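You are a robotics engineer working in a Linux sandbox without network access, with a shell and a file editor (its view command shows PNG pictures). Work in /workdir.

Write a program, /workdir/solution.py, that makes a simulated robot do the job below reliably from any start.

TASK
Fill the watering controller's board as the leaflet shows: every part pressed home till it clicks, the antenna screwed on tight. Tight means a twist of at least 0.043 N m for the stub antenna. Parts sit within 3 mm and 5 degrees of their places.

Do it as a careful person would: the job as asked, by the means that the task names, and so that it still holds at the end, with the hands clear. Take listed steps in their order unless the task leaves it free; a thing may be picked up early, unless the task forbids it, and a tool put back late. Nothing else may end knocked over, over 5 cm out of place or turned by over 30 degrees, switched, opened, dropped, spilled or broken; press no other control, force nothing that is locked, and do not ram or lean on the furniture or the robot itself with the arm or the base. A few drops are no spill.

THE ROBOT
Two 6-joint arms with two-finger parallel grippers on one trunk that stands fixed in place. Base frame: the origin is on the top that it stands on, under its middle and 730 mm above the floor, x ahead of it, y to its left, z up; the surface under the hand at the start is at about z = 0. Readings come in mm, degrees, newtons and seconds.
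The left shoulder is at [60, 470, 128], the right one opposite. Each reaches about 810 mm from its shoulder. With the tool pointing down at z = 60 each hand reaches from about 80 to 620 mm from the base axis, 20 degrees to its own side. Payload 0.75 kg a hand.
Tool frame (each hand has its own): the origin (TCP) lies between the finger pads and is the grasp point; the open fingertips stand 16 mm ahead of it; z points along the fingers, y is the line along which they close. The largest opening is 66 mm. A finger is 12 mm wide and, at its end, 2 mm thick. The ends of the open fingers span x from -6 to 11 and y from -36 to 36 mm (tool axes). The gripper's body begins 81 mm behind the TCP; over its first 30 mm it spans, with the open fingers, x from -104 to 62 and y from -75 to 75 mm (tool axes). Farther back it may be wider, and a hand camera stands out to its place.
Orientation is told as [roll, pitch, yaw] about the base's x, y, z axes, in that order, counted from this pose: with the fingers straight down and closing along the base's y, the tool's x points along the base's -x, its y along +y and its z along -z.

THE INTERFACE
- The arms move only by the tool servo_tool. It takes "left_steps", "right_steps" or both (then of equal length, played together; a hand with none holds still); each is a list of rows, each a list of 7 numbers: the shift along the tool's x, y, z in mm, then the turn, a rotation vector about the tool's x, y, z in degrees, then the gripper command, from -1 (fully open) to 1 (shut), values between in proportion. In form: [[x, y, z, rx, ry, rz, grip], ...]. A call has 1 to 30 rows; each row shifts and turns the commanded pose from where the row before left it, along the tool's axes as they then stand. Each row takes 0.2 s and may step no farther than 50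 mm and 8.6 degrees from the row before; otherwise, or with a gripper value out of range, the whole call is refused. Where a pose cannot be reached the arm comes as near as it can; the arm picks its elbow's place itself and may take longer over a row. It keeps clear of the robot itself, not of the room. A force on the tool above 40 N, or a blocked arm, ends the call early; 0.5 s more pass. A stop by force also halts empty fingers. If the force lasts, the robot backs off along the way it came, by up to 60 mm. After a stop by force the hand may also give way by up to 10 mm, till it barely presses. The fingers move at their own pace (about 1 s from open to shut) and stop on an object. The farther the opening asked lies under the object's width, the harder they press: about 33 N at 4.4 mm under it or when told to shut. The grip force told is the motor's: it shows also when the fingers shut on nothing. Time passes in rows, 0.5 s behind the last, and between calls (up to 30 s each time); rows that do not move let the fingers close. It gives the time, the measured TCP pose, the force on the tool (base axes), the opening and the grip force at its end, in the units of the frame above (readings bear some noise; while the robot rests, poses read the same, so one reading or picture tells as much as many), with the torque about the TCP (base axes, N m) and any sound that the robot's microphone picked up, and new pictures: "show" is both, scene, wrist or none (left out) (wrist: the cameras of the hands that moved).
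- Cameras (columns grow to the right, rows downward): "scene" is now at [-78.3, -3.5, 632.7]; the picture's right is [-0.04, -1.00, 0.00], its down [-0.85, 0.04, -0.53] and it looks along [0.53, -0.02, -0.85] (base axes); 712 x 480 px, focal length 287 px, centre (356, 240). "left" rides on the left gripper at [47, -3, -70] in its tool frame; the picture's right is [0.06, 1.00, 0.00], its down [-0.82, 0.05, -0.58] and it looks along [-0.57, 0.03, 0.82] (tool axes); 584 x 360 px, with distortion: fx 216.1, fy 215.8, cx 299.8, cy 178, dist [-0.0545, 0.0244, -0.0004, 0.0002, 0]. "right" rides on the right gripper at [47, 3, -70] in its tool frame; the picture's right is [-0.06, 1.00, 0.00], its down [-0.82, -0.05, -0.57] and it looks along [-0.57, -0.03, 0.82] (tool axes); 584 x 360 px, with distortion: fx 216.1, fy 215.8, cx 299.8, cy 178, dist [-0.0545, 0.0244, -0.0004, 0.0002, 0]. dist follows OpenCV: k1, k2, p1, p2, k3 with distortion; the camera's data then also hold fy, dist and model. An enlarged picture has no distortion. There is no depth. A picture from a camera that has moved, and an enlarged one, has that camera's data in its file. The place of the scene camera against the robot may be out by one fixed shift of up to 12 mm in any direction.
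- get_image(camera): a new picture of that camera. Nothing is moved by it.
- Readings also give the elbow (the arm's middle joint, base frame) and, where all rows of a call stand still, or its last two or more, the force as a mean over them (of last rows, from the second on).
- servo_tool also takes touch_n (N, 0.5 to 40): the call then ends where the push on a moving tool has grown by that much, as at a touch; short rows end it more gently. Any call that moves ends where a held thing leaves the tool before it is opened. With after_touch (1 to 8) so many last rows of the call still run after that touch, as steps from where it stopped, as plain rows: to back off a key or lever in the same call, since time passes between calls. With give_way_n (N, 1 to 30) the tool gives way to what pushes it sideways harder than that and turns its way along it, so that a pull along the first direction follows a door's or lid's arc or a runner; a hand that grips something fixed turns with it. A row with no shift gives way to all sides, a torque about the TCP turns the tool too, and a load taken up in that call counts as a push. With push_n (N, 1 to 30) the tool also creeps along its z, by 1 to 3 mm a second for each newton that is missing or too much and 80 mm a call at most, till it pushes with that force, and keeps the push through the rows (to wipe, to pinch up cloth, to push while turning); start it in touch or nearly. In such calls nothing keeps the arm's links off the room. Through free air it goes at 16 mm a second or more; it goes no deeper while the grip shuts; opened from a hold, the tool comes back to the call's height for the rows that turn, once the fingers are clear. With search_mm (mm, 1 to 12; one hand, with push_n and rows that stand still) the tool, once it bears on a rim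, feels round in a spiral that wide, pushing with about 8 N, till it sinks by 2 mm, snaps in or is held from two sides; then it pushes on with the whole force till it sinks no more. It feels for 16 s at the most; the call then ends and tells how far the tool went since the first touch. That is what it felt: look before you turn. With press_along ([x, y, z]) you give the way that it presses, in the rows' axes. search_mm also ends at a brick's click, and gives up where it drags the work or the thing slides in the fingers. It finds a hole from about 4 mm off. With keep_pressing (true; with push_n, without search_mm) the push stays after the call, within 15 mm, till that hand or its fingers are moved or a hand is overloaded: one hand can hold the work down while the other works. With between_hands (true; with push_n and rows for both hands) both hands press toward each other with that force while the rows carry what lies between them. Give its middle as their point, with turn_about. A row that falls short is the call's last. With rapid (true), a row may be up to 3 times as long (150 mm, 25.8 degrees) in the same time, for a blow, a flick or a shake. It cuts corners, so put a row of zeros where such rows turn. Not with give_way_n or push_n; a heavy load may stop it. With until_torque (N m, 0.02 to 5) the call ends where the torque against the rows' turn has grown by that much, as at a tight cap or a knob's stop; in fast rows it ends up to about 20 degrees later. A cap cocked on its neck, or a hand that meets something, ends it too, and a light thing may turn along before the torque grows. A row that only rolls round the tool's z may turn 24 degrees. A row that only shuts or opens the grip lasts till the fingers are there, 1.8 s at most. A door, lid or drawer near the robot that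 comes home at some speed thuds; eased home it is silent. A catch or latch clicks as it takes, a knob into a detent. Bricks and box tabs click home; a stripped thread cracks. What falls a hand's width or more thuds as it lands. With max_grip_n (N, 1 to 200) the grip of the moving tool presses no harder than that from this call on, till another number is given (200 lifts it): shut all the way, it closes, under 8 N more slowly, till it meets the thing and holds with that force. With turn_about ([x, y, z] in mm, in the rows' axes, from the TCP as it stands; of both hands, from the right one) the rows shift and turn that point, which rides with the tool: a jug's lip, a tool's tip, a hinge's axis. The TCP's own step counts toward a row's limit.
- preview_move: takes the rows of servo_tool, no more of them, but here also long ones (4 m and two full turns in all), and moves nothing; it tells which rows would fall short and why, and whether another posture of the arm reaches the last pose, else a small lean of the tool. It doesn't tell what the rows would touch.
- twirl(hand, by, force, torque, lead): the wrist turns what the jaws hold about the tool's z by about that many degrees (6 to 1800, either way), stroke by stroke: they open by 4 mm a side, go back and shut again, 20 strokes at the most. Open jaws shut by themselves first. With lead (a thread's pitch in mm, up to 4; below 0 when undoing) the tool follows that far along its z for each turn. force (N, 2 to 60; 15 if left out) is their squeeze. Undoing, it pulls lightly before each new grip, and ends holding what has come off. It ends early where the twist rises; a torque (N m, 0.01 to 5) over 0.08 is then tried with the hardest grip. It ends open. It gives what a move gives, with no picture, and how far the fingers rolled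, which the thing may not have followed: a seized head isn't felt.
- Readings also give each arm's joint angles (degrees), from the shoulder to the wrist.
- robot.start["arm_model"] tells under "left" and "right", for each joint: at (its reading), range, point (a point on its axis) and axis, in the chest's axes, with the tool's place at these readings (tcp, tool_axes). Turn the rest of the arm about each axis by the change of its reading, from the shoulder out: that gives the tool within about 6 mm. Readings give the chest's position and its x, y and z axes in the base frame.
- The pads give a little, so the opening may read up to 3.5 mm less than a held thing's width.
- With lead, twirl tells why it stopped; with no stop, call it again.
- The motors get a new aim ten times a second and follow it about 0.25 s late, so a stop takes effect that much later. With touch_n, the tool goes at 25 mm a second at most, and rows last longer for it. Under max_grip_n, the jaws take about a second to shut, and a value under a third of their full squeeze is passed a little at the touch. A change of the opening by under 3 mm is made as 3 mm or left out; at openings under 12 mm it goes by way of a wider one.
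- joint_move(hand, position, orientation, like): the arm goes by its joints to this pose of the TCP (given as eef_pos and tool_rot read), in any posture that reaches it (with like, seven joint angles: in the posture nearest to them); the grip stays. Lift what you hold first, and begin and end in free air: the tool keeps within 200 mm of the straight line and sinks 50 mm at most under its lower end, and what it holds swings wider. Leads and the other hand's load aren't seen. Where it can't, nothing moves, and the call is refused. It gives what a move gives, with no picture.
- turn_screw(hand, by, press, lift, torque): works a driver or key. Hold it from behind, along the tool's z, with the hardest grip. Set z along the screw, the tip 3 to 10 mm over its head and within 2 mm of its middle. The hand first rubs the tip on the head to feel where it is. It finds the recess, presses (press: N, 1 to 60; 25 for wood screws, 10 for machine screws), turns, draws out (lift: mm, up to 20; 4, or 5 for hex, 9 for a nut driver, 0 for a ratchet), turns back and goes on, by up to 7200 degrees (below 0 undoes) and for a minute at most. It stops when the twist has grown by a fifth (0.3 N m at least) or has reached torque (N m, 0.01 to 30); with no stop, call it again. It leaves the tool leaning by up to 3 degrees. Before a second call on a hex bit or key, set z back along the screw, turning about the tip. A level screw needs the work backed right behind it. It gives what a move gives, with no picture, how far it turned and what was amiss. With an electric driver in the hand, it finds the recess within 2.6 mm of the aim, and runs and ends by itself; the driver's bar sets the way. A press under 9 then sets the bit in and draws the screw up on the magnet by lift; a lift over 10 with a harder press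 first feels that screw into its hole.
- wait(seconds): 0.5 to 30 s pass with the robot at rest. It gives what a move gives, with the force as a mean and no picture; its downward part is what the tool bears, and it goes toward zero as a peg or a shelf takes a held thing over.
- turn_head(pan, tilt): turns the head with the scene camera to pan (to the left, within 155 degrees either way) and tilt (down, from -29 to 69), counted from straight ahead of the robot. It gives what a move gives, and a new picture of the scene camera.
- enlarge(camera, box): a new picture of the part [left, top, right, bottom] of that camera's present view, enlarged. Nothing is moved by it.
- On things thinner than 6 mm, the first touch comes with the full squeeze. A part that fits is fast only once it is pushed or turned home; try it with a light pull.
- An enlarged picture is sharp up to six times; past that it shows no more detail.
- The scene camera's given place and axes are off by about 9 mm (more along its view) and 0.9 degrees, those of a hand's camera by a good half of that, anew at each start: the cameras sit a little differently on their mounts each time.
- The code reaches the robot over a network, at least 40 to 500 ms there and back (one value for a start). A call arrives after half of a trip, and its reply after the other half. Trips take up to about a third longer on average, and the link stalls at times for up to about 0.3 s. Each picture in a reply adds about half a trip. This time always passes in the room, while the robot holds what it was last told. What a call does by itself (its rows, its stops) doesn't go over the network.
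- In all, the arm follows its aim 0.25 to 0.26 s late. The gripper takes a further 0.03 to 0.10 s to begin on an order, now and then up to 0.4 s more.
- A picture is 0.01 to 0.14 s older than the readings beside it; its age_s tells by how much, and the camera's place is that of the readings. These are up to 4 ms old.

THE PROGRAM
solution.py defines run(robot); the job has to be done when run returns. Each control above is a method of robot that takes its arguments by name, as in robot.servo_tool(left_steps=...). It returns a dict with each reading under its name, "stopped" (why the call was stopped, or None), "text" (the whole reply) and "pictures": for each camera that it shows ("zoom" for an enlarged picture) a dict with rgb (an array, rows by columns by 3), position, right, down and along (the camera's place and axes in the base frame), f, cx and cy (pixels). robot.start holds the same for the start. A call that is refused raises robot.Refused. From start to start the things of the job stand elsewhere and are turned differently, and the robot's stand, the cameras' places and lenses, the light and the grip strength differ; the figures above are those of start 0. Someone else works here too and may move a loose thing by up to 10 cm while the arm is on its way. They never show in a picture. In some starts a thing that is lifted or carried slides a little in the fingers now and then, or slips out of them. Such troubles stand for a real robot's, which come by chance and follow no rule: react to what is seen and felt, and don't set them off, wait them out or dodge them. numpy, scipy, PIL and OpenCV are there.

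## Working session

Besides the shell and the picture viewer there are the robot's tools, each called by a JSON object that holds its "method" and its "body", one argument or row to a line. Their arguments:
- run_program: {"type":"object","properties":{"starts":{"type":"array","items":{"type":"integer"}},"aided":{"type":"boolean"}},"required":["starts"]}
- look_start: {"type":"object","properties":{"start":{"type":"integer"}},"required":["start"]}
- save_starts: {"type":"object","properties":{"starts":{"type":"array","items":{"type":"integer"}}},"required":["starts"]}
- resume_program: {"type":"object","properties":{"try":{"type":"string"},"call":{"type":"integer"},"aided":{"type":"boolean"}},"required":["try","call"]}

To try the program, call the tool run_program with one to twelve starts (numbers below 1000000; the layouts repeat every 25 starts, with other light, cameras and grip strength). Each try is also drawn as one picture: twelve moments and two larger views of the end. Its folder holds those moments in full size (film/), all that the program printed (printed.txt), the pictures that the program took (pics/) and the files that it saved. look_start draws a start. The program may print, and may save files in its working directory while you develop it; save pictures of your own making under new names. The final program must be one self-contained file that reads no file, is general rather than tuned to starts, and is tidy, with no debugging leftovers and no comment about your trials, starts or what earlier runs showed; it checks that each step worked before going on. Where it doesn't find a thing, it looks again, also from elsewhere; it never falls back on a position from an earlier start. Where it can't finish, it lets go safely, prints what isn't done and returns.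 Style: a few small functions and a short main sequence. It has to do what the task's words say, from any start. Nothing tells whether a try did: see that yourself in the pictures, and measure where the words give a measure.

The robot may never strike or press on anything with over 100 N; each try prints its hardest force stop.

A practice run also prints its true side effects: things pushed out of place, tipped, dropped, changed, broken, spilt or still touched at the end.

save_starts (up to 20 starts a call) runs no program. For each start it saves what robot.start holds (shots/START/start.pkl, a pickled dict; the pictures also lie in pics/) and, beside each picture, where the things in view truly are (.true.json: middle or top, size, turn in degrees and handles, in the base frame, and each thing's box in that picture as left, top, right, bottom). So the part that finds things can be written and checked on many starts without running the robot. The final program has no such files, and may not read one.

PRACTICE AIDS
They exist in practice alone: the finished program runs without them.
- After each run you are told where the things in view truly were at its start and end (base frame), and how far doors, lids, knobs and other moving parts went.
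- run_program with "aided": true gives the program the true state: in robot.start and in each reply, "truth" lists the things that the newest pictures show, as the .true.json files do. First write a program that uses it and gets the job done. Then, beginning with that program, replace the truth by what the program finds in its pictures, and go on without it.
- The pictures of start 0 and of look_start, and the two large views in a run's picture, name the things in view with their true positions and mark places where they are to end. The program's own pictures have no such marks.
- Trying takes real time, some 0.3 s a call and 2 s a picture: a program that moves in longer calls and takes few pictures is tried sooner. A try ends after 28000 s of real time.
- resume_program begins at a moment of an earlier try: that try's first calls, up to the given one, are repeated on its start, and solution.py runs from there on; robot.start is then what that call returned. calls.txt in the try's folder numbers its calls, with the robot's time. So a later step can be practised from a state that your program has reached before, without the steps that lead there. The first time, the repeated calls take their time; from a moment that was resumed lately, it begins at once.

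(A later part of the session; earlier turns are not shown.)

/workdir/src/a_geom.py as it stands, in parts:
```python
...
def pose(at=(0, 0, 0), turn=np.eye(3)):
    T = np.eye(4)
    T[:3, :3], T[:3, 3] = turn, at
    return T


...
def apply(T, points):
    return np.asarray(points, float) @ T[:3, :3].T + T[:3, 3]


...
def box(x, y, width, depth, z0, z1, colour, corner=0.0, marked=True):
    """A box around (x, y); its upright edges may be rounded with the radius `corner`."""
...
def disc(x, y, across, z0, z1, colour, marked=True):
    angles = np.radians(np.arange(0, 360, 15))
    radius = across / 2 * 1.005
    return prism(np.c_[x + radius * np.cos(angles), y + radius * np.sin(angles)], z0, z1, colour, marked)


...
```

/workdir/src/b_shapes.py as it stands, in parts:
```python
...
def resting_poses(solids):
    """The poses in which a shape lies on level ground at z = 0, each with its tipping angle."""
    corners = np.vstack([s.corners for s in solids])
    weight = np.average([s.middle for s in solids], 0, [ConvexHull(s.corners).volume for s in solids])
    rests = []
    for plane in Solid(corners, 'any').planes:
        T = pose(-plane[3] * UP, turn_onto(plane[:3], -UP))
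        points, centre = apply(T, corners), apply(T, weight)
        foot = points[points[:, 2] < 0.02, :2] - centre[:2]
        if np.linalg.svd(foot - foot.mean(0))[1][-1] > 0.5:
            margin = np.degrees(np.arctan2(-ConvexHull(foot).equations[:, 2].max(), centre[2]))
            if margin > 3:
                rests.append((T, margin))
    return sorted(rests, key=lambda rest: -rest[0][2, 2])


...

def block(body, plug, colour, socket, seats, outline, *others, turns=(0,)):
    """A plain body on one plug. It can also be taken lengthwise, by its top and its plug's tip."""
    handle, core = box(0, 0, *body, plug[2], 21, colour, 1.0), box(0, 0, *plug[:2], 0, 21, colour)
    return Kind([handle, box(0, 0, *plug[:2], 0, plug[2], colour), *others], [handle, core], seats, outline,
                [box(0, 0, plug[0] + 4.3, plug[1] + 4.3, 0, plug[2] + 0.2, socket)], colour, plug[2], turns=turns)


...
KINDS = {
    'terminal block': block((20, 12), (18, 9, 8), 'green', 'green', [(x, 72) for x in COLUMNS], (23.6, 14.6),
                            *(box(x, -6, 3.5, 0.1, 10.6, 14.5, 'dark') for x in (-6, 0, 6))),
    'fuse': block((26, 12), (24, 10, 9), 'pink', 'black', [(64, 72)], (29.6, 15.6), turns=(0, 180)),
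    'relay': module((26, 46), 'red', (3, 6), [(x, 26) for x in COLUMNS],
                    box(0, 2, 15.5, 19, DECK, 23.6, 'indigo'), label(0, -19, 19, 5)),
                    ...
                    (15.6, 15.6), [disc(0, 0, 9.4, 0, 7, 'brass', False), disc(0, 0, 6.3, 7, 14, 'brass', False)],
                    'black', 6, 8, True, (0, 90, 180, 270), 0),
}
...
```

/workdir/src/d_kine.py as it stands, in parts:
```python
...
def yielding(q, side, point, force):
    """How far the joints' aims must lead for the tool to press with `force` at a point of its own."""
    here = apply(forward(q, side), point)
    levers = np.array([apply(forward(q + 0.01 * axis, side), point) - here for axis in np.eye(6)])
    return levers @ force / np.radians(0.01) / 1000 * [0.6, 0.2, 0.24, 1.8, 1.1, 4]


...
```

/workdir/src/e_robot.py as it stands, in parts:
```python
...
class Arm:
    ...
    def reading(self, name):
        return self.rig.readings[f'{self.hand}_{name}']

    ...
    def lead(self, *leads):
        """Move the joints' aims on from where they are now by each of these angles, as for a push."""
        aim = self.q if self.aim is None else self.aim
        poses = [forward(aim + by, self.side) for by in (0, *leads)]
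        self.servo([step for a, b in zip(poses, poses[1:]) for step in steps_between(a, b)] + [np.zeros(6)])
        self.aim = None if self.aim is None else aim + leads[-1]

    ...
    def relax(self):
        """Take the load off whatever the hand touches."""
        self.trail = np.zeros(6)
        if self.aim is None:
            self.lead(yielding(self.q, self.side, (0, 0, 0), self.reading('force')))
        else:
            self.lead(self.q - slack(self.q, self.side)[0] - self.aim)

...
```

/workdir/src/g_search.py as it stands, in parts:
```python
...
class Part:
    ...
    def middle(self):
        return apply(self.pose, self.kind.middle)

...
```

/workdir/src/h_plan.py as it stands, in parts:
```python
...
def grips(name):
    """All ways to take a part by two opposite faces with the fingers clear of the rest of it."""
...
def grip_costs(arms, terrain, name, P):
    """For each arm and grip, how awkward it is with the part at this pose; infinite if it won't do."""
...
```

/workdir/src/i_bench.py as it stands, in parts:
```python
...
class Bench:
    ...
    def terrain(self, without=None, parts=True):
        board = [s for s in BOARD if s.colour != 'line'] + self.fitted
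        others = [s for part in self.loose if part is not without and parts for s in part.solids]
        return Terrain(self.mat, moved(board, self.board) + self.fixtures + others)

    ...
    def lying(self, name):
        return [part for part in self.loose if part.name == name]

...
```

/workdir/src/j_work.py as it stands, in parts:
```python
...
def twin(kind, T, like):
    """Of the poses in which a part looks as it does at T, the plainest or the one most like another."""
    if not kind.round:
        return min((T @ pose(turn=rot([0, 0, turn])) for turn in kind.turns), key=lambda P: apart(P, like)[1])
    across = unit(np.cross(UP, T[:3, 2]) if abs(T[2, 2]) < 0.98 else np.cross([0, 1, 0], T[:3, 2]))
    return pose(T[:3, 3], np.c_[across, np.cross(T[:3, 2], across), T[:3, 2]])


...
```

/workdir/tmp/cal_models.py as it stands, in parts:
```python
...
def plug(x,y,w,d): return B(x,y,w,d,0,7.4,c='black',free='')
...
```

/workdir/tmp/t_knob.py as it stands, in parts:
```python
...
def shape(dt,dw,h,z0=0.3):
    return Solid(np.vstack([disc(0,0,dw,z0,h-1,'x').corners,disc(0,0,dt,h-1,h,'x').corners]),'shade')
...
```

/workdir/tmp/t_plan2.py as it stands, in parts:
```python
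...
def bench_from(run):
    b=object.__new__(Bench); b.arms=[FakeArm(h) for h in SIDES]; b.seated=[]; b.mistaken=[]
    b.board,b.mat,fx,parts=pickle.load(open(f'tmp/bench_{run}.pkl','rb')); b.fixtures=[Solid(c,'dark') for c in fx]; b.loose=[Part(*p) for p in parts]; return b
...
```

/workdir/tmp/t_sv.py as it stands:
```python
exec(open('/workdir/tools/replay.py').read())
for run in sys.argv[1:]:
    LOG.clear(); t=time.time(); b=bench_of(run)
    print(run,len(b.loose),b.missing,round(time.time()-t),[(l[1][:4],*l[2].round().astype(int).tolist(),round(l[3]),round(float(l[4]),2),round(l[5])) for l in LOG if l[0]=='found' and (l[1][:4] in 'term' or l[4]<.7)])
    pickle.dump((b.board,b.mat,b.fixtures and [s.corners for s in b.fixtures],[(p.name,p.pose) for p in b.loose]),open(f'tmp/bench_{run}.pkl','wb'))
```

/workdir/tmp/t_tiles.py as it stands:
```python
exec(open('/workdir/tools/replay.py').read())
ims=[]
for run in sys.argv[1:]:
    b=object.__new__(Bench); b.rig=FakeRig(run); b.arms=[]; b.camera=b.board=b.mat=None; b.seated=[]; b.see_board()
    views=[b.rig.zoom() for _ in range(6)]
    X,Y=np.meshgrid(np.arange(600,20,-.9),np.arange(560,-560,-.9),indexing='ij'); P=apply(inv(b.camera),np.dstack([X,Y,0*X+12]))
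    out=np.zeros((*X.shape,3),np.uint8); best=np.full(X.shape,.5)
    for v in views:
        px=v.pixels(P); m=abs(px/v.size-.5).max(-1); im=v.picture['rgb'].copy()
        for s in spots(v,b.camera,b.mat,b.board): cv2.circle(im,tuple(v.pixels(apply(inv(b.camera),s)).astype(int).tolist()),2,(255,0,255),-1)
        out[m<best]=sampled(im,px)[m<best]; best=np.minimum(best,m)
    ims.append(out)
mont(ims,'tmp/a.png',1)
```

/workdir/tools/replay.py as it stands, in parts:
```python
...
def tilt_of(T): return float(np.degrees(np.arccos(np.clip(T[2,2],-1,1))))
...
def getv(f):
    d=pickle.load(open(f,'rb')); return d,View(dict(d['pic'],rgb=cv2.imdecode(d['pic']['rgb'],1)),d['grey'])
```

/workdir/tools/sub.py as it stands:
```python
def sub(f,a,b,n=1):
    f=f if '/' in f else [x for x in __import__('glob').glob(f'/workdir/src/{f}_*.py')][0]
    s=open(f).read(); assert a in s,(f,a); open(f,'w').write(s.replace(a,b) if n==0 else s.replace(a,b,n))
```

```bash
cd /workdir; sed -n '116,124p' runs/016_start1/calls.txt | cut -c1-200; cat > exp/r17.py <<'EOF'
import numpy as np
np.set_printoptions(precision=2, suppress=True, linewidth=200)
MODE='steps'
def run(robot):
    S=dict(g=1.0,tot=0.,aim=robot.start['right_joint angles'][6]+.25)
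    out=open('log.txt','w')
    def log(tag,r):
        t=' '.join(l for l in r['text'].split('\n') if 'heard' in l or 'stopped' in l)
        print(tag,f"{r['time']:.1f} tot {S['tot']:.0f} lag {S['aim']-r['right_joint angles'][6]:.1f}",np.array(r['right_eef_pos']),np.array(r['right_force']),'Tz',r['right_ft_torque'][2],r['right_finger_gap'],t,file=out,flush=True)
    def go(rows,**k): return robot.servo_tool(right_steps=[[*map(float,x),S['g']] for x in rows],**k)
    def roll(a,p,**k):
        n=int(abs(a)/p-1e-6)+1; S['aim']+=a; S['tot']+=max(a,0); return go([[0,0,0,0,0,a/n]]*n,**k)
    def regrip():
        S['g']=1-22/33; go([[0]*6]); roll(-165-S['aim'],23); S['g']=1.; log('regrip',go([[0]*6]))
    log('a',roll(50,12)); log('up',go([[0,0,-4,0,0,0]]))
    for _ in range(2): regrip(); log('stroke',roll(330,20))
    regrip()
    hi=0; step=10
    for k in range(110):
        if S['aim']>160: regrip()
        r=roll(step,10); w=[robot.wait(seconds=.5) for _ in range(2)]
        T=[x['right_ft_torque'][2] for x in [r]+w]; log(f'{T}',r)
        if np.mean(T)>.07: step=3
        if 'crack' in r['text'] or np.mean(T)>.4: break
        hi+=step==3
        if hi>25: break
EOF
cp exp/r17.py solution.py
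```

```text
116 175.2 s enlarge
117 176.5 s servo_tool
118 177.6 s servo_tool
119 178.8 s servo_tool
120 180.0 s servo_tool
121 180.1 s enlarge
122 181.6 s servo_tool
123 183.2 s servo_tool
124 184.4 s servo_tool
```

{"method": "resume_program", "body": {
  "try": "016_start1",
  "call": 120
}}

```text
start 1: the program ran to its end; ended at 315 s after 118 calls; force stops 0; side effects: watering antenna is still touched; picture: runs/017_start1/film.png
truly, at the start (base frame, mm): carrier board middle [278.0, -15.0, 26.0], turned -90.0 degrees; valve relay middle [339.0, 161.0, 23.0], turned -100.0 degrees; terminal block middle [420.0, -197.0, 17.0], turned 122.0 degrees; valve relay middle [291.0, 233.0, 23.0], turned 127.0 degrees; terminal block middle [466.0, -5.0, 17.0], turned 16.0 degrees; valve relay middle [302.0, 328.0, 23.0], turned 145.0 degrees; terminal block middle [411.0, -86.0, 17.0], turned -114.0 degrees; valve relay middle [433.0, 145.0, 23.0], turned -133.0 degrees; terminal block middle [452.0, -126.0, 17.0], turned -139.0 degrees; power module middle [462.0, -218.0, 23.0], turned 5.0 degrees; wireless board middle [131.0, -24.0, 9.0], turned -139.0 degrees; main controller middle [127.0, 159.0, 10.0], turned 123.0 degrees; timer board middle [189.0, 380.0, 20.0], turned 93.0 degrees; soil sensor board middle [180.0, 267.0, 21.0], turned -32.0 degrees; display module middle [116.0, -168.0, 8.0], turned -169.0 degrees; alarm buzzer middle [246.0, -207.0, 21.0], turned 96.0 degrees
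truly, at the end (base frame, mm): carrier board middle [277.0, -15.0, 26.0], turned -90.0 degrees; valve relay middle [339.0, 161.0, 23.0], turned -100.0 degrees; terminal block middle [420.0, -197.0, 17.0], turned 122.0 degrees; valve relay middle [291.0, 233.0, 23.0], turned 127.0 degrees; terminal block middle [466.0, -5.0, 17.0], turned 16.0 degrees; valve relay middle [302.0, 328.0, 23.0], turned 145.0 degrees; terminal block middle [411.0, -86.0, 17.0], turned -114.0 degrees; valve relay middle [433.0, 145.0, 23.0], turned -133.0 degrees; terminal block middle [452.0, -126.0, 17.0], turned -139.0 degrees; power module middle [462.0, -218.0, 23.0], turned 5.0 degrees; wireless board middle [131.0, -24.0, 9.0], turned -139.0 degrees; main controller middle [127.0, 159.0, 10.0], turned 123.0 degrees; timer board middle [189.0, 380.0, 20.0], turned 93.0 degrees; soil sensor board middle [180.0, 267.0, 21.0], turned -32.0 degrees; display module middle [116.0, -168.0, 8.0], turned -169.0 degrees; alarm buzzer middle [246.0, -207.0, 21.0], turned 96.0 degrees
```

```bash
cd /workdir; cat runs/017_start1/log.txt | sed 's/  */ /g' | cut -c1-150
```

```text
a 181.6 tot 50 lag 0.3 [ 349.5 -116.1 68.4] [ 0. -0.8 7. ] Tz -0.02 11.6 
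up 182.4 tot 50 lag 0.3 [ 349.4 -116.1 68.5] [ 0.8 -1.5 -2.2] Tz 0.04 11.6 
regrip 188.3 tot 50 lag 0.1 [ 348.3 -117.6 68.2] [-1.2 -3.1 0.1] Tz 0.0 11.4 
stroke 192.4 tot 380 lag 0.1 [ 347.5 -118.9 67.2] [3.8 3.4 4.5] Tz -0.01 11.0 
regrip 198.0 tot 380 lag -0.1 [ 347.9 -117.3 67.1] [-3. -3.7 -0.2] Tz 0.03 11.6 
stroke 202.0 tot 710 lag 0.5 [ 347.6 -117.6 66.2] [4.7 5.7 2.5] Tz 0.05 11.6 
regrip 207.7 tot 710 lag -0.1 [ 348. -117.4 66.1] [1.8 1.9 3.2] Tz 0.0 11.6 
[-0.02, 0.01, 0.01] 208.5 tot 720 lag 0.2 [ 348. -117.4 66. ] [2.1 2.4 2.2] Tz -0.02 11.6 
[0.03, 0.05, 0.03] 211.5 tot 730 lag 0.3 [ 347.9 -117.4 66. ] [2.5 2.1 1.4] Tz 0.03 11.6 
[0.03, 0.1, 0.06] 214.5 tot 740 lag 0.2 [ 347.9 -117.4 66. ] [2.4 2.2 0.3] Tz 0.03 11.6 
[0.06, 0.07, 0.05] 217.5 tot 750 lag 0.4 [ 347.9 -117.4 66. ] [3. 2.3 0.1] Tz 0.06 11.6 
[-0.02, 0.0, -0.01] 220.6 tot 760 lag 0.2 [ 347.9 -117.4 65.9] [-0.5 -0.9 -0.5] Tz -0.02 11.6 
[0.0, 0.05, 0.02] 223.6 tot 770 lag 0.2 [ 347.9 -117.4 65.9] [3.3 2. 0.6] Tz 0.0 11.6 
[0.03, 0.03, 0.03] 226.6 tot 780 lag 0.4 [ 347.9 -117.5 65.9] [-0.2 0.2 0.7] Tz 0.03 11.6 
[0.05, 0.02, 0.04] 229.7 tot 790 lag 0.3 [ 347.9 -117.4 65.9] [-1.7 -2.5 -0.1] Tz 0.05 11.6 
[0.02, 0.03, 0.05] 232.7 tot 800 lag 0.3 [ 347.9 -117.4 65.8] [-0.6 -2.6 0. ] Tz 0.02 11.6 
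[0.09, 0.06, 0.12] 235.7 tot 810 lag 0.2 [ 347.9 -117.5 65.8] [-3.8 -4. -0.6] Tz 0.09 11.6 
[0.03, 0.03, 0.03] 238.8 tot 813 lag 0.2 [ 347.9 -117.4 65.8] [-4.8 -5.9 0.1] Tz 0.03 11.6 
[0.04, 0.04, 0.04] 241.8 tot 816 lag 0.4 [ 347.9 -117.4 65.8] [-4.1 -5.2 -0.6] Tz 0.04 11.6 
[0.08, 0.06, 0.05] 244.8 tot 819 lag 0.5 [ 347.9 -117.5 65.8] [-5.3 -6.1 -1.6] Tz 0.08 11.6 
[0.02, -0.01, 0.0] 247.8 tot 822 lag 0.2 [ 347.9 -117.4 65.8] [4.8 5.2 2.9] Tz 0.02 11.4 
[0.04, 0.01, -0.02] 251.0 tot 825 lag 0.5 [ 347.9 -117.5 65.8] [ 0.6 1.1 -0.1] Tz 0.04 11.4 
[0.07, 0.05, 0.0] 254.0 tot 828 lag 0.4 [ 347.9 -117.5 65.8] [1.7 0.9 0.3] Tz 0.07 11.4 
[-0.02, -0.06, -0.03] 257.2 tot 831 lag 0.4 [ 347.9 -117.4 65.7] [1.3 1.2 0.4] Tz -0.02 11.2 
[0.04, 0.04, 0.04] 260.3 tot 834 lag 0.2 [ 347.8 -117.4 65.8] [3.4 3.7 0.6] Tz 0.04 11.0 
[0.02, 0.08, 0.01] 263.3 tot 837 lag 0.1 [ 347.8 -117.4 65.8] [-2.3 -3.8 -5.8] Tz 0.02 11.6 
[0.0, -0.02, -0.01] 266.5 tot 840 lag 0.6 [ 347.9 -117.4 65.8] [ 3.9 3.7 -1.1] Tz 0.0 11.6 
[0.07, 0.05, 0.08] 269.5 tot 843 lag 0.6 [ 347.9 -117.4 65.7] [4.2 5.7 1.9] Tz 0.07 11.6 
[0.09, 0.1, 0.1] 272.6 tot 846 lag 0.5 [ 347.8 -117.4 65.8] [-4.2 -5.8 0.2] Tz 0.09 11.6 
[-0.01, 0.0, 0.0] 275.6 tot 849 lag 0.3 [ 347.8 -117.4 65.7] [-5.8 -6.6 -0.1] Tz -0.01 11.6 
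[0.07, 0.04, 0.05] 278.6 tot 852 lag 0.4 [ 347.9 -117.4 65.7] [1.6 0.6 0.2] Tz 0.07 11.6 
[0.0, -0.04, -0.02] 281.6 tot 855 lag -0.2 [ 347.8 -117.3 65.7] [-0.8 -1.7 -2.1] Tz 0.0 11.6 
[0.1, 0.09, 0.1] 284.6 tot 858 lag 0.5 [ 347.9 -117.4 65.7] [ 0.3 0.6 -1.6] Tz 0.1 11.6 
[0.05, 0.1, 0.06] 287.6 tot 861 lag 0.5 [ 347.9 -117.4 65.7] [ 0.4 1.3 -0.3] Tz 0.05 11.6 
[-0.01, -0.04, -0.03] 290.7 tot 864 lag 0.1 [ 347.8 -117.3 65.7] [-0.5 -2.1 -0.3] Tz -0.01 11.6 
[0.0, 0.0, -0.01] 293.9 tot 867 lag 0.3 [ 347.8 -117.3 65.7] [ 0. -0.1 0. ] Tz 0.0 11.6 
[0.08, 0.06, 0.06] 296.9 tot 870 lag 0.4 [ 347.9 -117.4 65.7] [ 3.9 4.3 -0.8] Tz 0.08 11.6 
[0.06, 0.05, 0.04] 299.9 tot 873 lag 0.2 [ 347.7 -117.4 65.7] [-4.9 -7.3 -3.4] Tz 0.06 11.6 
[0.04, 0.02, 0.02] 302.9 tot 876 lag 0.6 [ 347.6 -117.5 65.6] [2.5 1.4 2.1] Tz 0.04 11.6 
[-0.01, 0.03, 0.01] 306.2 tot 879 lag 0.3 [ 347.6 -117.5 65.6] [ 0.3 -1.3 0. ] Tz -0.01 11.6 
[0.04, 0.01, 0.0] 309.2 tot 882 lag 0.7 [ 347.7 -117.6 65.6] [0.8 0.8 0.2] Tz 0.04 11.6 
[-0.02, -0.02, 0.02] 312.4 tot 885 lag 0.2 [ 347.6 -117.5 65.6] [-0.1 -0.4 -1. ] Tz -0.02 11.6 
```

```bash
cd /workdir; python - <<'EOF'
s=open('exp/r17.py').read()
a=s.index("    regrip()\n    hi=0")
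s=s[:a]+'''    regrip(); log('stroke',roll(190,20)); regrip()
    for k in range(60):
        r=roll(5,10); log('',r)
        if 'crack' in r['text'] or r['right_ft_torque'][2]>.5: break
'''
open('solution.py','w').write(s)
EOF
```

```text
(no output)
```

{"method": "resume_program", "body": {
  "try": "016_start1",
  "call": 120
}}

```text
start 1: the program ran to its end; ended at 266 s after 77 calls; force stops 0; side effects: watering antenna is still touched; picture: runs/018_start1/film.png
truly, at the start (base frame, mm): carrier board middle [278.0, -15.0, 26.0], turned -90.0 degrees; valve relay middle [339.0, 161.0, 23.0], turned -100.0 degrees; terminal block middle [420.0, -197.0, 17.0], turned 122.0 degrees; valve relay middle [291.0, 233.0, 23.0], turned 127.0 degrees; terminal block middle [466.0, -5.0, 17.0], turned 16.0 degrees; valve relay middle [302.0, 328.0, 23.0], turned 145.0 degrees; terminal block middle [411.0, -86.0, 17.0], turned -114.0 degrees; valve relay middle [433.0, 145.0, 23.0], turned -133.0 degrees; terminal block middle [452.0, -126.0, 17.0], turned -139.0 degrees; power module middle [462.0, -218.0, 23.0], turned 5.0 degrees; wireless board middle [131.0, -24.0, 9.0], turned -139.0 degrees; main controller middle [127.0, 159.0, 10.0], turned 123.0 degrees; timer board middle [189.0, 380.0, 20.0], turned 93.0 degrees; soil sensor board middle [180.0, 267.0, 21.0], turned -32.0 degrees; display module middle [116.0, -168.0, 8.0], turned -169.0 degrees; alarm buzzer middle [246.0, -207.0, 21.0], turned 96.0 degrees
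truly, at the end (base frame, mm): carrier board middle [277.0, -16.0, 26.0], turned -91.0 degrees; valve relay middle [339.0, 161.0, 23.0], turned -100.0 degrees; valve relay middle [291.0, 233.0, 23.0], turned 127.0 degrees; terminal block middle [466.0, -5.0, 17.0], turned 16.0 degrees; valve relay middle [302.0, 328.0, 23.0], turned 145.0 degrees; terminal block middle [411.0, -86.0, 17.0], turned -114.0 degrees; valve relay middle [433.0, 145.0, 23.0], turned -133.0 degrees; terminal block middle [452.0, -126.0, 17.0], turned -139.0 degrees; power module middle [462.0, -218.0, 23.0], turned 5.0 degrees; wireless board middle [131.0, -24.0, 9.0], turned -139.0 degrees; main controller middle [127.0, 159.0, 10.0], turned 123.0 degrees; timer board middle [189.0, 380.0, 20.0], turned 93.0 degrees; soil sensor board middle [180.0, 267.0, 21.0], turned -32.0 degrees; display module middle [116.0, -168.0, 8.0], turned -169.0 degrees; alarm buzzer middle [246.0, -207.0, 21.0], turned 96.0 degrees; plug-in fuse middle [247.0, -320.0, 17.0], turned -86.0 degrees
```

```bash
cd /workdir; tail -n +8 runs/018_start1/log.txt | sed 's/  */ /g' | awk '{ $1=""; print }' | sed 's/\] \[.*\]/]/' | cut -c1-100
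```

```text
 210.0 tot 900 lag 0.4 [ 347.8 -117.6 66.1] Tz -0.02 11.4
 214.8 tot 900 lag -0.2 [ 348.1 -117.6 66.8] Tz 0.03 11.6
 tot 905 lag 0.2 [ 348.1 -117.6 66.8] Tz 0.0 11.6
 tot 910 lag 0.3 [ 348.1 -117.6 66.7] Tz 0.01 11.6
 tot 915 lag 0.4 [ 348.1 -117.6 66.7] Tz 0.02 11.6
 tot 920 lag 0.3 [ 348.1 -117.6 66.7] Tz -0.01 11.6
 tot 925 lag 0.4 [ 348.1 -117.6 66.7] Tz 0.01 11.6
 tot 930 lag 0.3 [ 348.1 -117.6 66.7] Tz 0.01 11.6
 tot 935 lag 0.3 [ 348.2 -117.6 66.7] Tz 0.03 11.6
 tot 940 lag 0.5 [ 348.2 -117.7 66.7] Tz 0.0 11.6
 tot 945 lag 0.5 [ 348.2 -117.7 66.6] Tz 0.07 11.6
 tot 950 lag 0.3 [ 348.2 -117.7 66.6] Tz 0.02 11.6
 tot 955 lag 0.4 [ 348.2 -117.7 66.6] Tz -0.02 11.6
 tot 960 lag 0.2 [ 348.2 -117.7 66.6] Tz -0.02 11.6
 tot 965 lag 0.6 [ 348.2 -117.7 66.6] Tz 0.08 11.6
 tot 970 lag 0.3 [ 348.2 -117.7 66.6] Tz 0.04 11.6
 tot 975 lag 0.2 [ 348.1 -117.8 66.6] Tz 0.07 11.6
 tot 980 lag 0.6 [ 348.2 -117.8 66.5] Tz 0.02 11.6
 tot 985 lag 0.5 [ 348.1 -117.8 66.5] Tz -0.03 11.6
 tot 990 lag 0.4 [ 348.1 -117.8 66.5] Tz -0.01 11.6
 tot 995 lag 0.4 [ 348.1 -117.8 66.5] Tz 0.04 11.6
 tot 1000 lag 0.0 [ 348.1 -117.8 66.5] Tz 0.04 11.6
 tot 1005 lag 0.4 [ 348.1 -117.8 66.5] Tz 0.06 11.6
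 tot 1010 lag 0.6 [ 348.1 -117.9 66.5] Tz 0.05 11.6
 tot 1015 lag 0.6 [ 348. -117.9 66.5] Tz 0.07 11.6
 tot 1020 lag 0.5 [ 348. -117.9 66.4] Tz 0.07 11.6
 tot 1025 lag 0.4 [ 348. -117.9 66.4] Tz 0.05 11.6
 tot 1030 lag 0.5 [ 348. -117.9 66.4] Tz 0.1 11.6
 tot 1035 lag 0.4 [ 348. -117.9 66.4] Tz 0.06 11.6
 tot 1040 lag 0.6 [ 348. -117.9 66.4] Tz 0.03 11.6
 tot 1045 lag 0.3 [ 347.9 -117.8 66.4] Tz -0.04 11.6
 tot 1050 lag 0.5 [ 347.9 -117.9 66.3] Tz 0.05 11.6
 tot 1055 lag 0.6 [ 347.9 -117.9 66.3] Tz 0.02 11.6
 tot 1060 lag 0.5 [ 347.9 -117.9 66.3] Tz 0.03 11.6
 tot 1065 lag 0.8 [ 347.9 -117.8 66.3] Tz 0.11 11.6
 tot 1070 lag 0.9 [ 347.9 -117.9 66.3] Tz 0.11 11.6
 tot 1075 lag 0.6 [ 347.8 -117.8 66.3] Tz 0.1 11.6
 tot 1080 lag 1.1 [ 347.8 -117.8 66.3] Tz 0.15 11.6
 tot 1085 lag 0.9 [ 347.8 -117.8 66.3] Tz 0.18 11.6
 tot 1090 lag 1.9 [ 347.8 -117.8 66.3] Tz 0.28 11.6
 tot 1095 lag 1.6 [ 347.6 -117.9 66.3] Tz 0.25 11.6
 tot 1100 lag 1.0 [ 347.5 -117.4 66.3] Tz 0.12 11.6
 tot 1105 lag 1.7 [ 347.7 -117.3 66.4] Tz 0.25 11.6
 tot 1110 lag 2.0 [ 347.5 -117.3 66.4] Tz 0.27 11.6
 tot 1115 lag 1.8 [ 347.7 -117.3 66.3] Tz 0.25 11.6
 tot 1120 lag 1.6 [ 347.5 -117.2 66.4] Tz 0.21 11.6
 tot 1125 lag 0.9 [ 347.4 -117.2 66.3] Tz 0.07 11.0
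 tot 1130 lag 1.2 [ 347.1 -117.2 66.3] Tz 0.19 11.6
 tot 1135 lag 1.8 [ 346.9 -117. 66.2] Tz 0.28 11.6
 tot 1140 lag 1.9 [ 346.7 -116.9 66.2] Tz 0.3 11.6
 tot 1145 lag 1.5 [ 346.8 -116.9 66.2] Tz 0.26 11.6
 tot 1150 lag 1.4 [ 346.5 -116.6 66.2] Tz 0.17 11.4
 tot 1155 lag 1.2 [ 346.5 -116.5 66.3] Tz 0.22 11.6
 tot 1160 lag 1.8 [ 346.4 -116.2 66.3] Tz 0.28 11.6
 tot 1165 lag 1.8 [ 346.1 -115.9 66.4] Tz 0.23 11.4
 tot 1170 lag 0.6 [ 345.5 -115.4 66.5] Tz 0.11 11.4
 tot 1175 lag 1.2 [ 345.3 -115. 66.5] Tz 0.16 11.2
 tot 1180 lag 1.5 [ 345.4 -114.5 66.3] Tz 0.22 11.2
 tot 1185 lag 1.1 [ 345.3 -113.7 66.3] Tz 0.22 10.8
 tot 1190 lag 1.9 [ 345.3 -113.4 66.3] Tz 0.25 10.6
 tot 1195 lag 1.6 [ 345.5 -112.9 66.4] Tz 0.21 10.4
 tot 1200 lag 1.4 [ 344.4 -113.2 66.4] Tz 0.17 10.1
```

```bash
cd /workdir; sed -n '/===== knob/,/===== antenna/p' runs/016_start23/log.txt | sed 's/  */ /g' | grep -v -E " (held|seat|step|push) " | cut -c1-150 | awk 'NR<34 || /TROUBLE|=====|GAVE/' | head -60; grep "found knob" runs/016_start23/log.txt; python - <<'EOF'
import cv2,glob,numpy as np
fs=sorted(glob.glob('runs/016_start1/term*.png')); print(fs)
ims=[cv2.resize(cv2.imread(f)[60:300,172:412],(240,240)) for f in fs]
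cv2.imwrite('tmp/a.png',np.hstack(ims))
EOF
```

```text
49 58s ===== knob [ 82. -68.] [ 503.6 -235.1 19.3]
49 58s plan right 792 18.29 lean 0.21 0.00 to [ 258.3 -134.9 31.5] 0.00 cost 0.44
51 96s sight knob 0.75 295.78 moved [ 1.4 0.4 -0.2] 2.48 tilt 0.61 drop -0.25 #1
51 96s plan right 792 18.29 lean 0.61 0.00 to [ 258.3 -134.9 31.5] 0.00 cost -1.03
54 100s at part [ 0.3 -0.4 0.9]
55 101s gripped 16.70 18.29 [-0.3 0.4 -0.1]
64 113s peck [0. 0.] [-0.2 0.3 5.9 -0.1 0. -0.1] [0.7 1.7 4.8]
66 115s reply servo_tool heard: snap
67 115s home [-0.2 0.2 -1.6 -0.1 0.1 0.2]
71 119s check 0.82 0.94 [ 0.1 -0.1 0.2 -0.2 0. 0. ] #9
71 119s ===== knob [118. -68.] [ 342.6 -473.1 9.2]
71 119s plan right 180 18.29 lean 7.44 7.50 to [ 280.3 -268.9 20.2] 90.00 cost 22.48
73 129s sight knob 0.57 177.30 moved [ 1.7 0.3 -0.5] 112.60 tilt 89.89 drop -0.50 #10
73 129s plan right 1316 18.29 lean 40.11 50.00 to [ 274. -264. 27.1] 180.00 cost 42.09
75 134s sight knob 0.74 222.16 moved [-0.2 0.9 0.3] 5.70 tilt 95.60 drop -0.50 #11
75 134s plan right 556 18.29 lean 34.40 50.00 to [ 274. -264. 27.1] 180.00 cost 38.77
78 142s sight knob 0.62 196.82 moved [ 0.2 -1. -1.1] 5.96 tilt 89.64 drop -0.50 #12
78 142s plan right 1316 18.29 lean 40.36 50.00 to [ 274. -264. 27.1] 180.00 cost 42.10
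81 150s sight knob 0.74 216.71 moved [-0.3 0.7 -0.1] 5.92 tilt 95.54 drop -0.75 #13
81 150s plan right 556 18.29 lean 34.46 50.00 to [ 274. -264. 27.1] 180.00 cost 38.75
84 158s sight knob 0.60 181.42 moved [ 0. -0.7 -1.1] 5.71 tilt 89.84 drop -0.25 #14
84 158s plan right 1316 18.29 lean 40.16 50.00 to [ 274. -264. 27.1] 180.00 cost 42.10
87 167s sight knob 0.74 212.20 moved [-0. 0.9 0.1] 5.58 tilt 95.42 drop -0.75 #15
87 167s TROUBLE no steady view of the knob
90 171s ===== knob [118. -68.] [ 344.1 -472. 10.1]
90 171s plan right 556 18.29 lean 34.58 50.00 to [ 274. -264. 27.1] 180.00 cost 38.72
92 182s sight knob 0.61 197.44 moved [ 0.2 -0.8 -1. ] 5.80 tilt 89.62 drop -0.25 #16
92 182s plan right 1316 18.29 lean 40.38 50.00 to [ 274. -264. 27.1] 180.00 cost 42.13
95 191s sight knob 0.69 204.16 moved [-0.6 0.8 0.1] 5.77 tilt 95.30 drop -0.50 #17
95 191s plan right 557 18.29 lean 34.70 50.00 to [ 274. -264. 27.1] 180.00 cost 38.49
98 199s sight knob 0.61 205.16 moved [ 0.5 -1. -1. ] 5.56 tilt 89.77 drop -0.25 #18
98 199s plan right 1316 18.29 lean 40.23 50.00 to [ 274. -264. 27.1] 180.00 cost 42.13
101 207s sight knob 0.74 220.17 moved [-0.3 0.9 0.2] 5.67 tilt 95.44 drop -0.50 #19
107 224s TROUBLE no steady view of the knob
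110 229s ===== knob [118. -68.] [ 344.2 -472. 10.1]
127 281s TROUBLE no steady view of the knob
130 286s ===== knob [118. -68.] [ 344.2 -472.2 10. ]
132 297s TROUBLE there is no way to take the knob
135 301s ===== knob [118. -68.] [ 344.5 -472.9 9.5]
142 323s TROUBLE there is no way to take the knob
145 328s GAVE UP there is no way to take the knob
145 328s ===== antenna [108. 73.] [ 412. -370.4 46.9]
49 58s found knob [ 503.6 -235.1   19.3] 0.21 0.73 254.57
49 58s found knob [ 342.6 -473.1    9.2] 90.51 0.66 194.86
['runs/016_start1/term0.png', 'runs/016_start1/term180.png', 'runs/016_start1/term270.png', 'runs/016_start1/term90.png']
```

View /workdir/tmp/a.png

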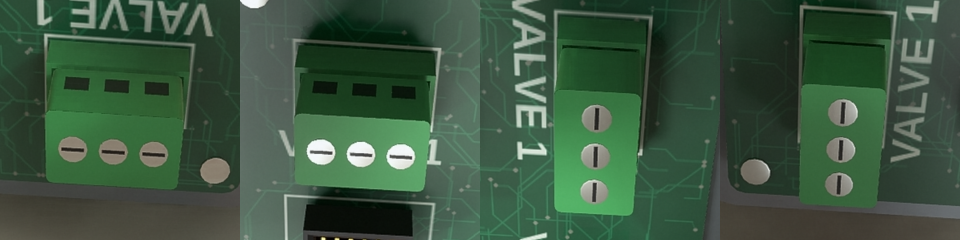

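```bash
cd /workdir; python - <<'EOF'
import cv2,glob,numpy as np
ims=[]
for n in (10,11,12,13):
    im=cv2.imread(f'runs/016_start23/v{n:03d}.jpg'); h,w=im.shape[:2]; ims.append(cv2.resize(im,(300,300*h//w))[:260] if 300*h//w>=260 else cv2.copyMakeBorder(cv2.resize(im,(300,300*h//w)),0,260-300*h//w,0,0,0))
cv2.imwrite('tmp/a.png',np.hstack(ims))
EOF
OMP_NUM_THREADS=1 python tmp/t_sv.py 016_start23 | cut -c1-600
```

```text
016_start23 19 [] 103 [('term', 458, -97, 17, 91, 0.84, 607), ('term', 505, -7, 17, 91, 0.84, 594), ('term', 491, 26, 17, 90, 0.82, 549), ('term', 455, -271, 17, 90, 0.68, 461), ('soil', 198, 364, 10, 123, 0.67, 309), ('knob', 343, -473, 9, 91, 0.66, 195)]
```

View /workdir/tmp/a.png

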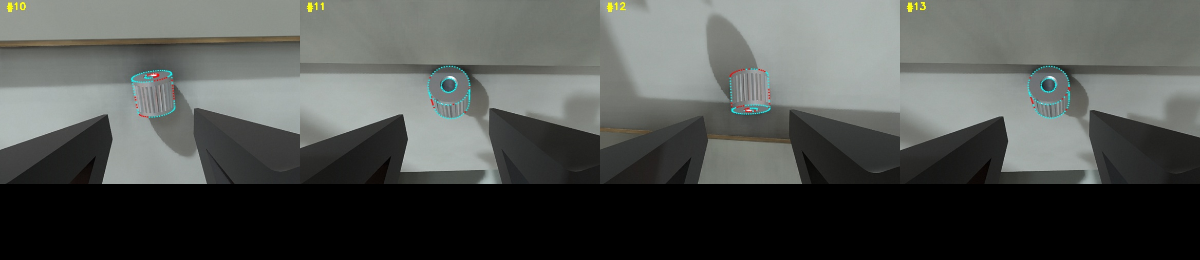

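```bash
cd /workdir; cat > /tmp/p.py <<'EOF'
exec(open('tools/sub.py').read())
sub('b',"""                            *(box(x, -6, 3.5, 0.1, 10.6, 14.5, 'dark') for x in (-6, 0, 6))),""",
"""                            *(box(x, y, 3.5, 0.1, 10.6, 14.5, 'dark') for x in (-6, 0, 6) for y in (-6, 6)),
                            *(disc(x, 0, 4.2, 21, 21.05, 'steel') for x in (-6, 0, 6))),""")
sub('b',"[(64, 72)], (29.6, 15.6), turns=(0, 180)),","[(64, 72)], (29.6, 15.6)),")
sub('b',"outline, *others, turns=(0,)):","outline, *others):")
sub('b',"colour, plug[2], turns=turns)","colour, plug[2], turns=(0, 180))")
sub('b',"""    corners = np.vstack([s.corners for s in solids])
    weight =""","""    corners = np.vstack([s.corners for s in solids if np.ptp(s.corners, axis=0).min() > 0.5])
    weight =""")
sub('b',"'black', 6, 8, True","'black', 7, 7, True")
sub('e','''        self.trail = np.zeros(6)
        if self.aim is None:
            self.lead(yielding(self.q, self.side, (0, 0, 0), self.reading('force')))
        else:
''','''        if self.aim is not None:
            self.trail = np.zeros(6)
''')
EOF
python /tmp/p.py; cat > tmp/t_k23.py <<'EOF'
exec(open('/workdir/tmp/t_plan2.py').read().split("if __name__")[0])
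print({n:[(round(tilt_of(r)),round(m)) for r,m in KINDS[n].rests] for n in ('terminal block','fuse','knob','antenna')})
b=bench_from('016_start23'); part=min(b.lying('knob'),key=lambda p:p.middle[1])
print(apply(inv(b.mat),part.middle))
for n in (10,11):
    d,v=getv(f'runs/016_start23/v{n:03d}.pkl'); cam=d['cams']['right'][0]
    part.pose=twin(part.kind,cam@d['pose'],part.pose); print(part.pose[:3,2],part.middle)
    t=b.terrain(part); c=grip_costs(b.arms,t,'knob',part.pose); ok=np.flatnonzero(np.isfinite(c[1]))
    print(sorted({(round(np.degrees(np.arccos(-grips('knob')[k].pose[2,2]))),round(180-tilt_of(part.pose@grips('knob')[k].pose))) for k in ok}))
EOF
OMP_NUM_THREADS=1 python tmp/t_k23.py; python tmp/t_tiles.py 016_start23 >/dev/null; cat tmp/t_tiles.py | tail -3
```

```text
{'terminal block': [(0, 22), (90, 19), (90, 30), (90, 30), (90, 19), (180, 32)], 'fuse': [(0, 24), (90, 9), (90, 20), (90, 20), (90, 9), (180, 31)], 'knob': [(0, 49), (90, 7), (180, 49)], 'antenna': [(0, 19), (94, 7), (180, 6)]}
[421.91 -26.77  -1.74]
[ 0.13 -0.99  0.  ] [ 344.31 -472.81    8.72]
[(50, 40), (60, 30), (70, 20), (80, 10), (90, 0), (100, 10), (110, 20), (120, 30), (130, 40)]
[ 0.13 -0.99 -0.1 ] [ 344.11 -471.93    9.49]
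[(50, 46), (60, 36), (70, 26), (80, 16), (90, 6), (100, 4), (110, 14), (120, 24), (130, 34)]
        out[m<best]=sampled(im,px)[m<best]; best=np.minimum(best,m)
    ims.append(out)
mont(ims,'tmp/a.png',1)Traceback (most recent call last):
  File "/workdir/tmp/t_tiles.py", line 10, in <module>
    for s in spots(v,b.camera,b.mat,b.board): cv2.circle(im,tuple(v.pixels(apply(inv(b.camera),s)).astype(int).tolist()),2,(255,0,255),-1)
                                                                           ~~~~~^^^^^^^^^^^^^^^^^
  File "/workdir/src/a_geom.py", line 42, in apply
    return np.asarray(points, float) @ T[:3, :3].T + T[:3, 3]
           ~~~~~~~~~~^^^^^^^^^^^^^^^
ValueError: setting an array element with a sequence. The requested array has an inhomogeneous shape after 1 dimensions. The detected shape was (2,) + inhomogeneous part.
```

```bash
cd /workdir; for s in 1 9 23; do sed -n '/===== terminal/,$p' runs/016_start$s/log.txt | sed 's/  */ /g' | grep -v -E " (held|seat|at part|gripped) " | cut -c1-150; echo; done | cut -d' ' -f3- | head -70
```

```text
===== terminal block [-112. 72.] [448. -0.2 17.6]
plan right 225 21.00 lean 9.75 10.00 to [88.8 40.9 6. ] 90.00 cost 25.41
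sight terminal block 0.84 654.27 moved [ 0.3 0.7 -0.1] 176.26 tilt 92.73 drop -1.00 #31
plan right 302 21.00 lean 16.08 20.00 to [99.2 40.9 6. ] 90.00 cost 17.83
put [ 0.1 -0.9 0.3 -0.4 0. 0.2] [ -3.9 -18.3 3.6]
===== terminal block [-112. 72.] [94. 50. 6.]
plan left 186 20.00 lean 50.00 40.00 to [332.3 101.2 24. ] 0.00 cost 7.04
sight terminal block 0.89 483.75 moved [-1.3 -2.3 1.6] 0.45 tilt 89.75 drop 1.50 #34
plan left 186 20.00 lean 49.75 40.00 to [332.3 101.2 24. ] 0.00 cost 5.30
step [ 0.4 1. 13.7]
step [ 0.3 0.2 11.1]
step [1.1 0.4 8.1]
peck [0. 0.] [1. 0.3 8. 0.6 0. 0. ] [-3.5 5.6 15.6]
step [ 0.8 2. 14.9]
step [ 1.1 -1.2 11.6]
step [-0.3 -0.6 3.6]
peck [0. 0.] [-0.3 -0.6 3.6 0.2 0.2 -0.2] [-1.1 1.6 4.4]
push [-0.2 -0.3 2.3] [-4.6 7. 8.4]
push [ 0.2 -0.3 2.1] [-2.8 -1.4 14.6]
reply servo_tool heard: snap
push [ 0.1 -0.5 1. ] [-3.7 0.9 17.2]
home [-0.3 4.3 -0.4 11.1 -0. 0.4]
check 0.89 0.91 [-0. -0. 0.3 0.2 -0.1 0.2] #44

===== terminal block [-112. 72.] [504.6 -12.2 17.2]
plan left 78 20.00 lean 40.22 50.00 to [302. 264. 11.] 0.00 cost 12.41
sight terminal block 0.90 506.59 moved [ 1.5 -0.3 -0.9] 178.91 tilt 89.64 drop -1.00 #31
plan left 186 20.00 lean 49.64 40.00 to [404.2 46.5 24. ] 0.00 cost 7.73
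board 0.80 [341.6 -59.8 23.9]
step [ 0.6 0.2 11.6]
step [ 0.8 0.7 11.3]
step [-0.3 -0.4 3.9]
peck [0. 0.] [-0.3 -0.4 3.9 0.4 -0.3 0.1] [ 1.5 -2. 4.1]
push [ 0. -0.2 2.2] [-7.6 14.1 6.3]
push [ 0. -0.2 2.1] [-2.8 3.1 11.8]
reply servo_tool heard: snap
push [-0.3 -0.4 0.7] [-2.6 -0.6 17.2]
home [-0.2 4.2 -0.4 11.2 -0.3 -0. ]
check 0.88 0.88 [-0.1 -0.1 0.1 -0.2 0. -0.2] #41

===== terminal block [-112. 72.] [491. 25.9 17.3]
plan left 78 20.00 lean 39.88 50.00 to [268. 300. 11.1] 0.00 cost 13.50
sight terminal block 0.90 575.21 moved [ 1.7 -1.2 1.2] 179.63 tilt 89.96 drop 1.25 #45
plan left 41 20.00 lean 39.96 50.00 to [396.5 60.4 24. ] 0.00 cost 8.39
sight terminal block 0.92 778.35 moved [-0.4 0.1 1.3] 0.14 tilt 90.03 drop 1.25 #46
plan left 41 20.00 lean 40.03 50.00 to [396.5 60.4 24. ] 0.00 cost 6.93
board 0.78 [313.7 -62.4 24. ]
step [-0.1 0. 12.4]
step [-0.3 0.4 11.5]
step [ 0.6 -0.7 7.1]
peck [0. 0.] [ 0.4 -0.4 6.9 -0.2 -0.3 0.2] [-2.6 1.5 14.2]
step [-1.1 0.9 13.2]
step [ 0.6 0.8 10.7]
step [1.3 0.4 8.5]
peck [0. 0.] [ 0.2 0.9 7.5 0.1 -0.5 0.1] [-0.3 -0.9 13. ]
step [-1.5 0.4 11. ]
step [ 0. 0.4 11.3]
step [1.3 0.4 8.3]
peck [0.7 0. ] [ 1.1 0.5 8.1 0.4 -0.6 0.5] [-1.6 0. 13.7]
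step [ 0.1 1.6 14.2]
step [-1.7 0.7 10.5]
step [-0.5 -0.1 6.9]
peck [-0.7 0. ] [-0.8 0.1 1.7 0. -0.2 -0.3] [2.6 1.2 6.9]
push [-0.7 0.2 1.5] [-1.9 8.5 9.7]
push [-0.7 0.3 1.5] [ 1.9 -1.1 14. ]
reply servo_tool heard: snap
push [-0.5 0.4 0.6] [ 0.5 4.6 17.7]
home [ 0.1 0.1 0.5 0. -0.6 0.1]
check 0.87 0.94 [-0. 0.7 0.2 0.2 -0.2 0.8] #62
```

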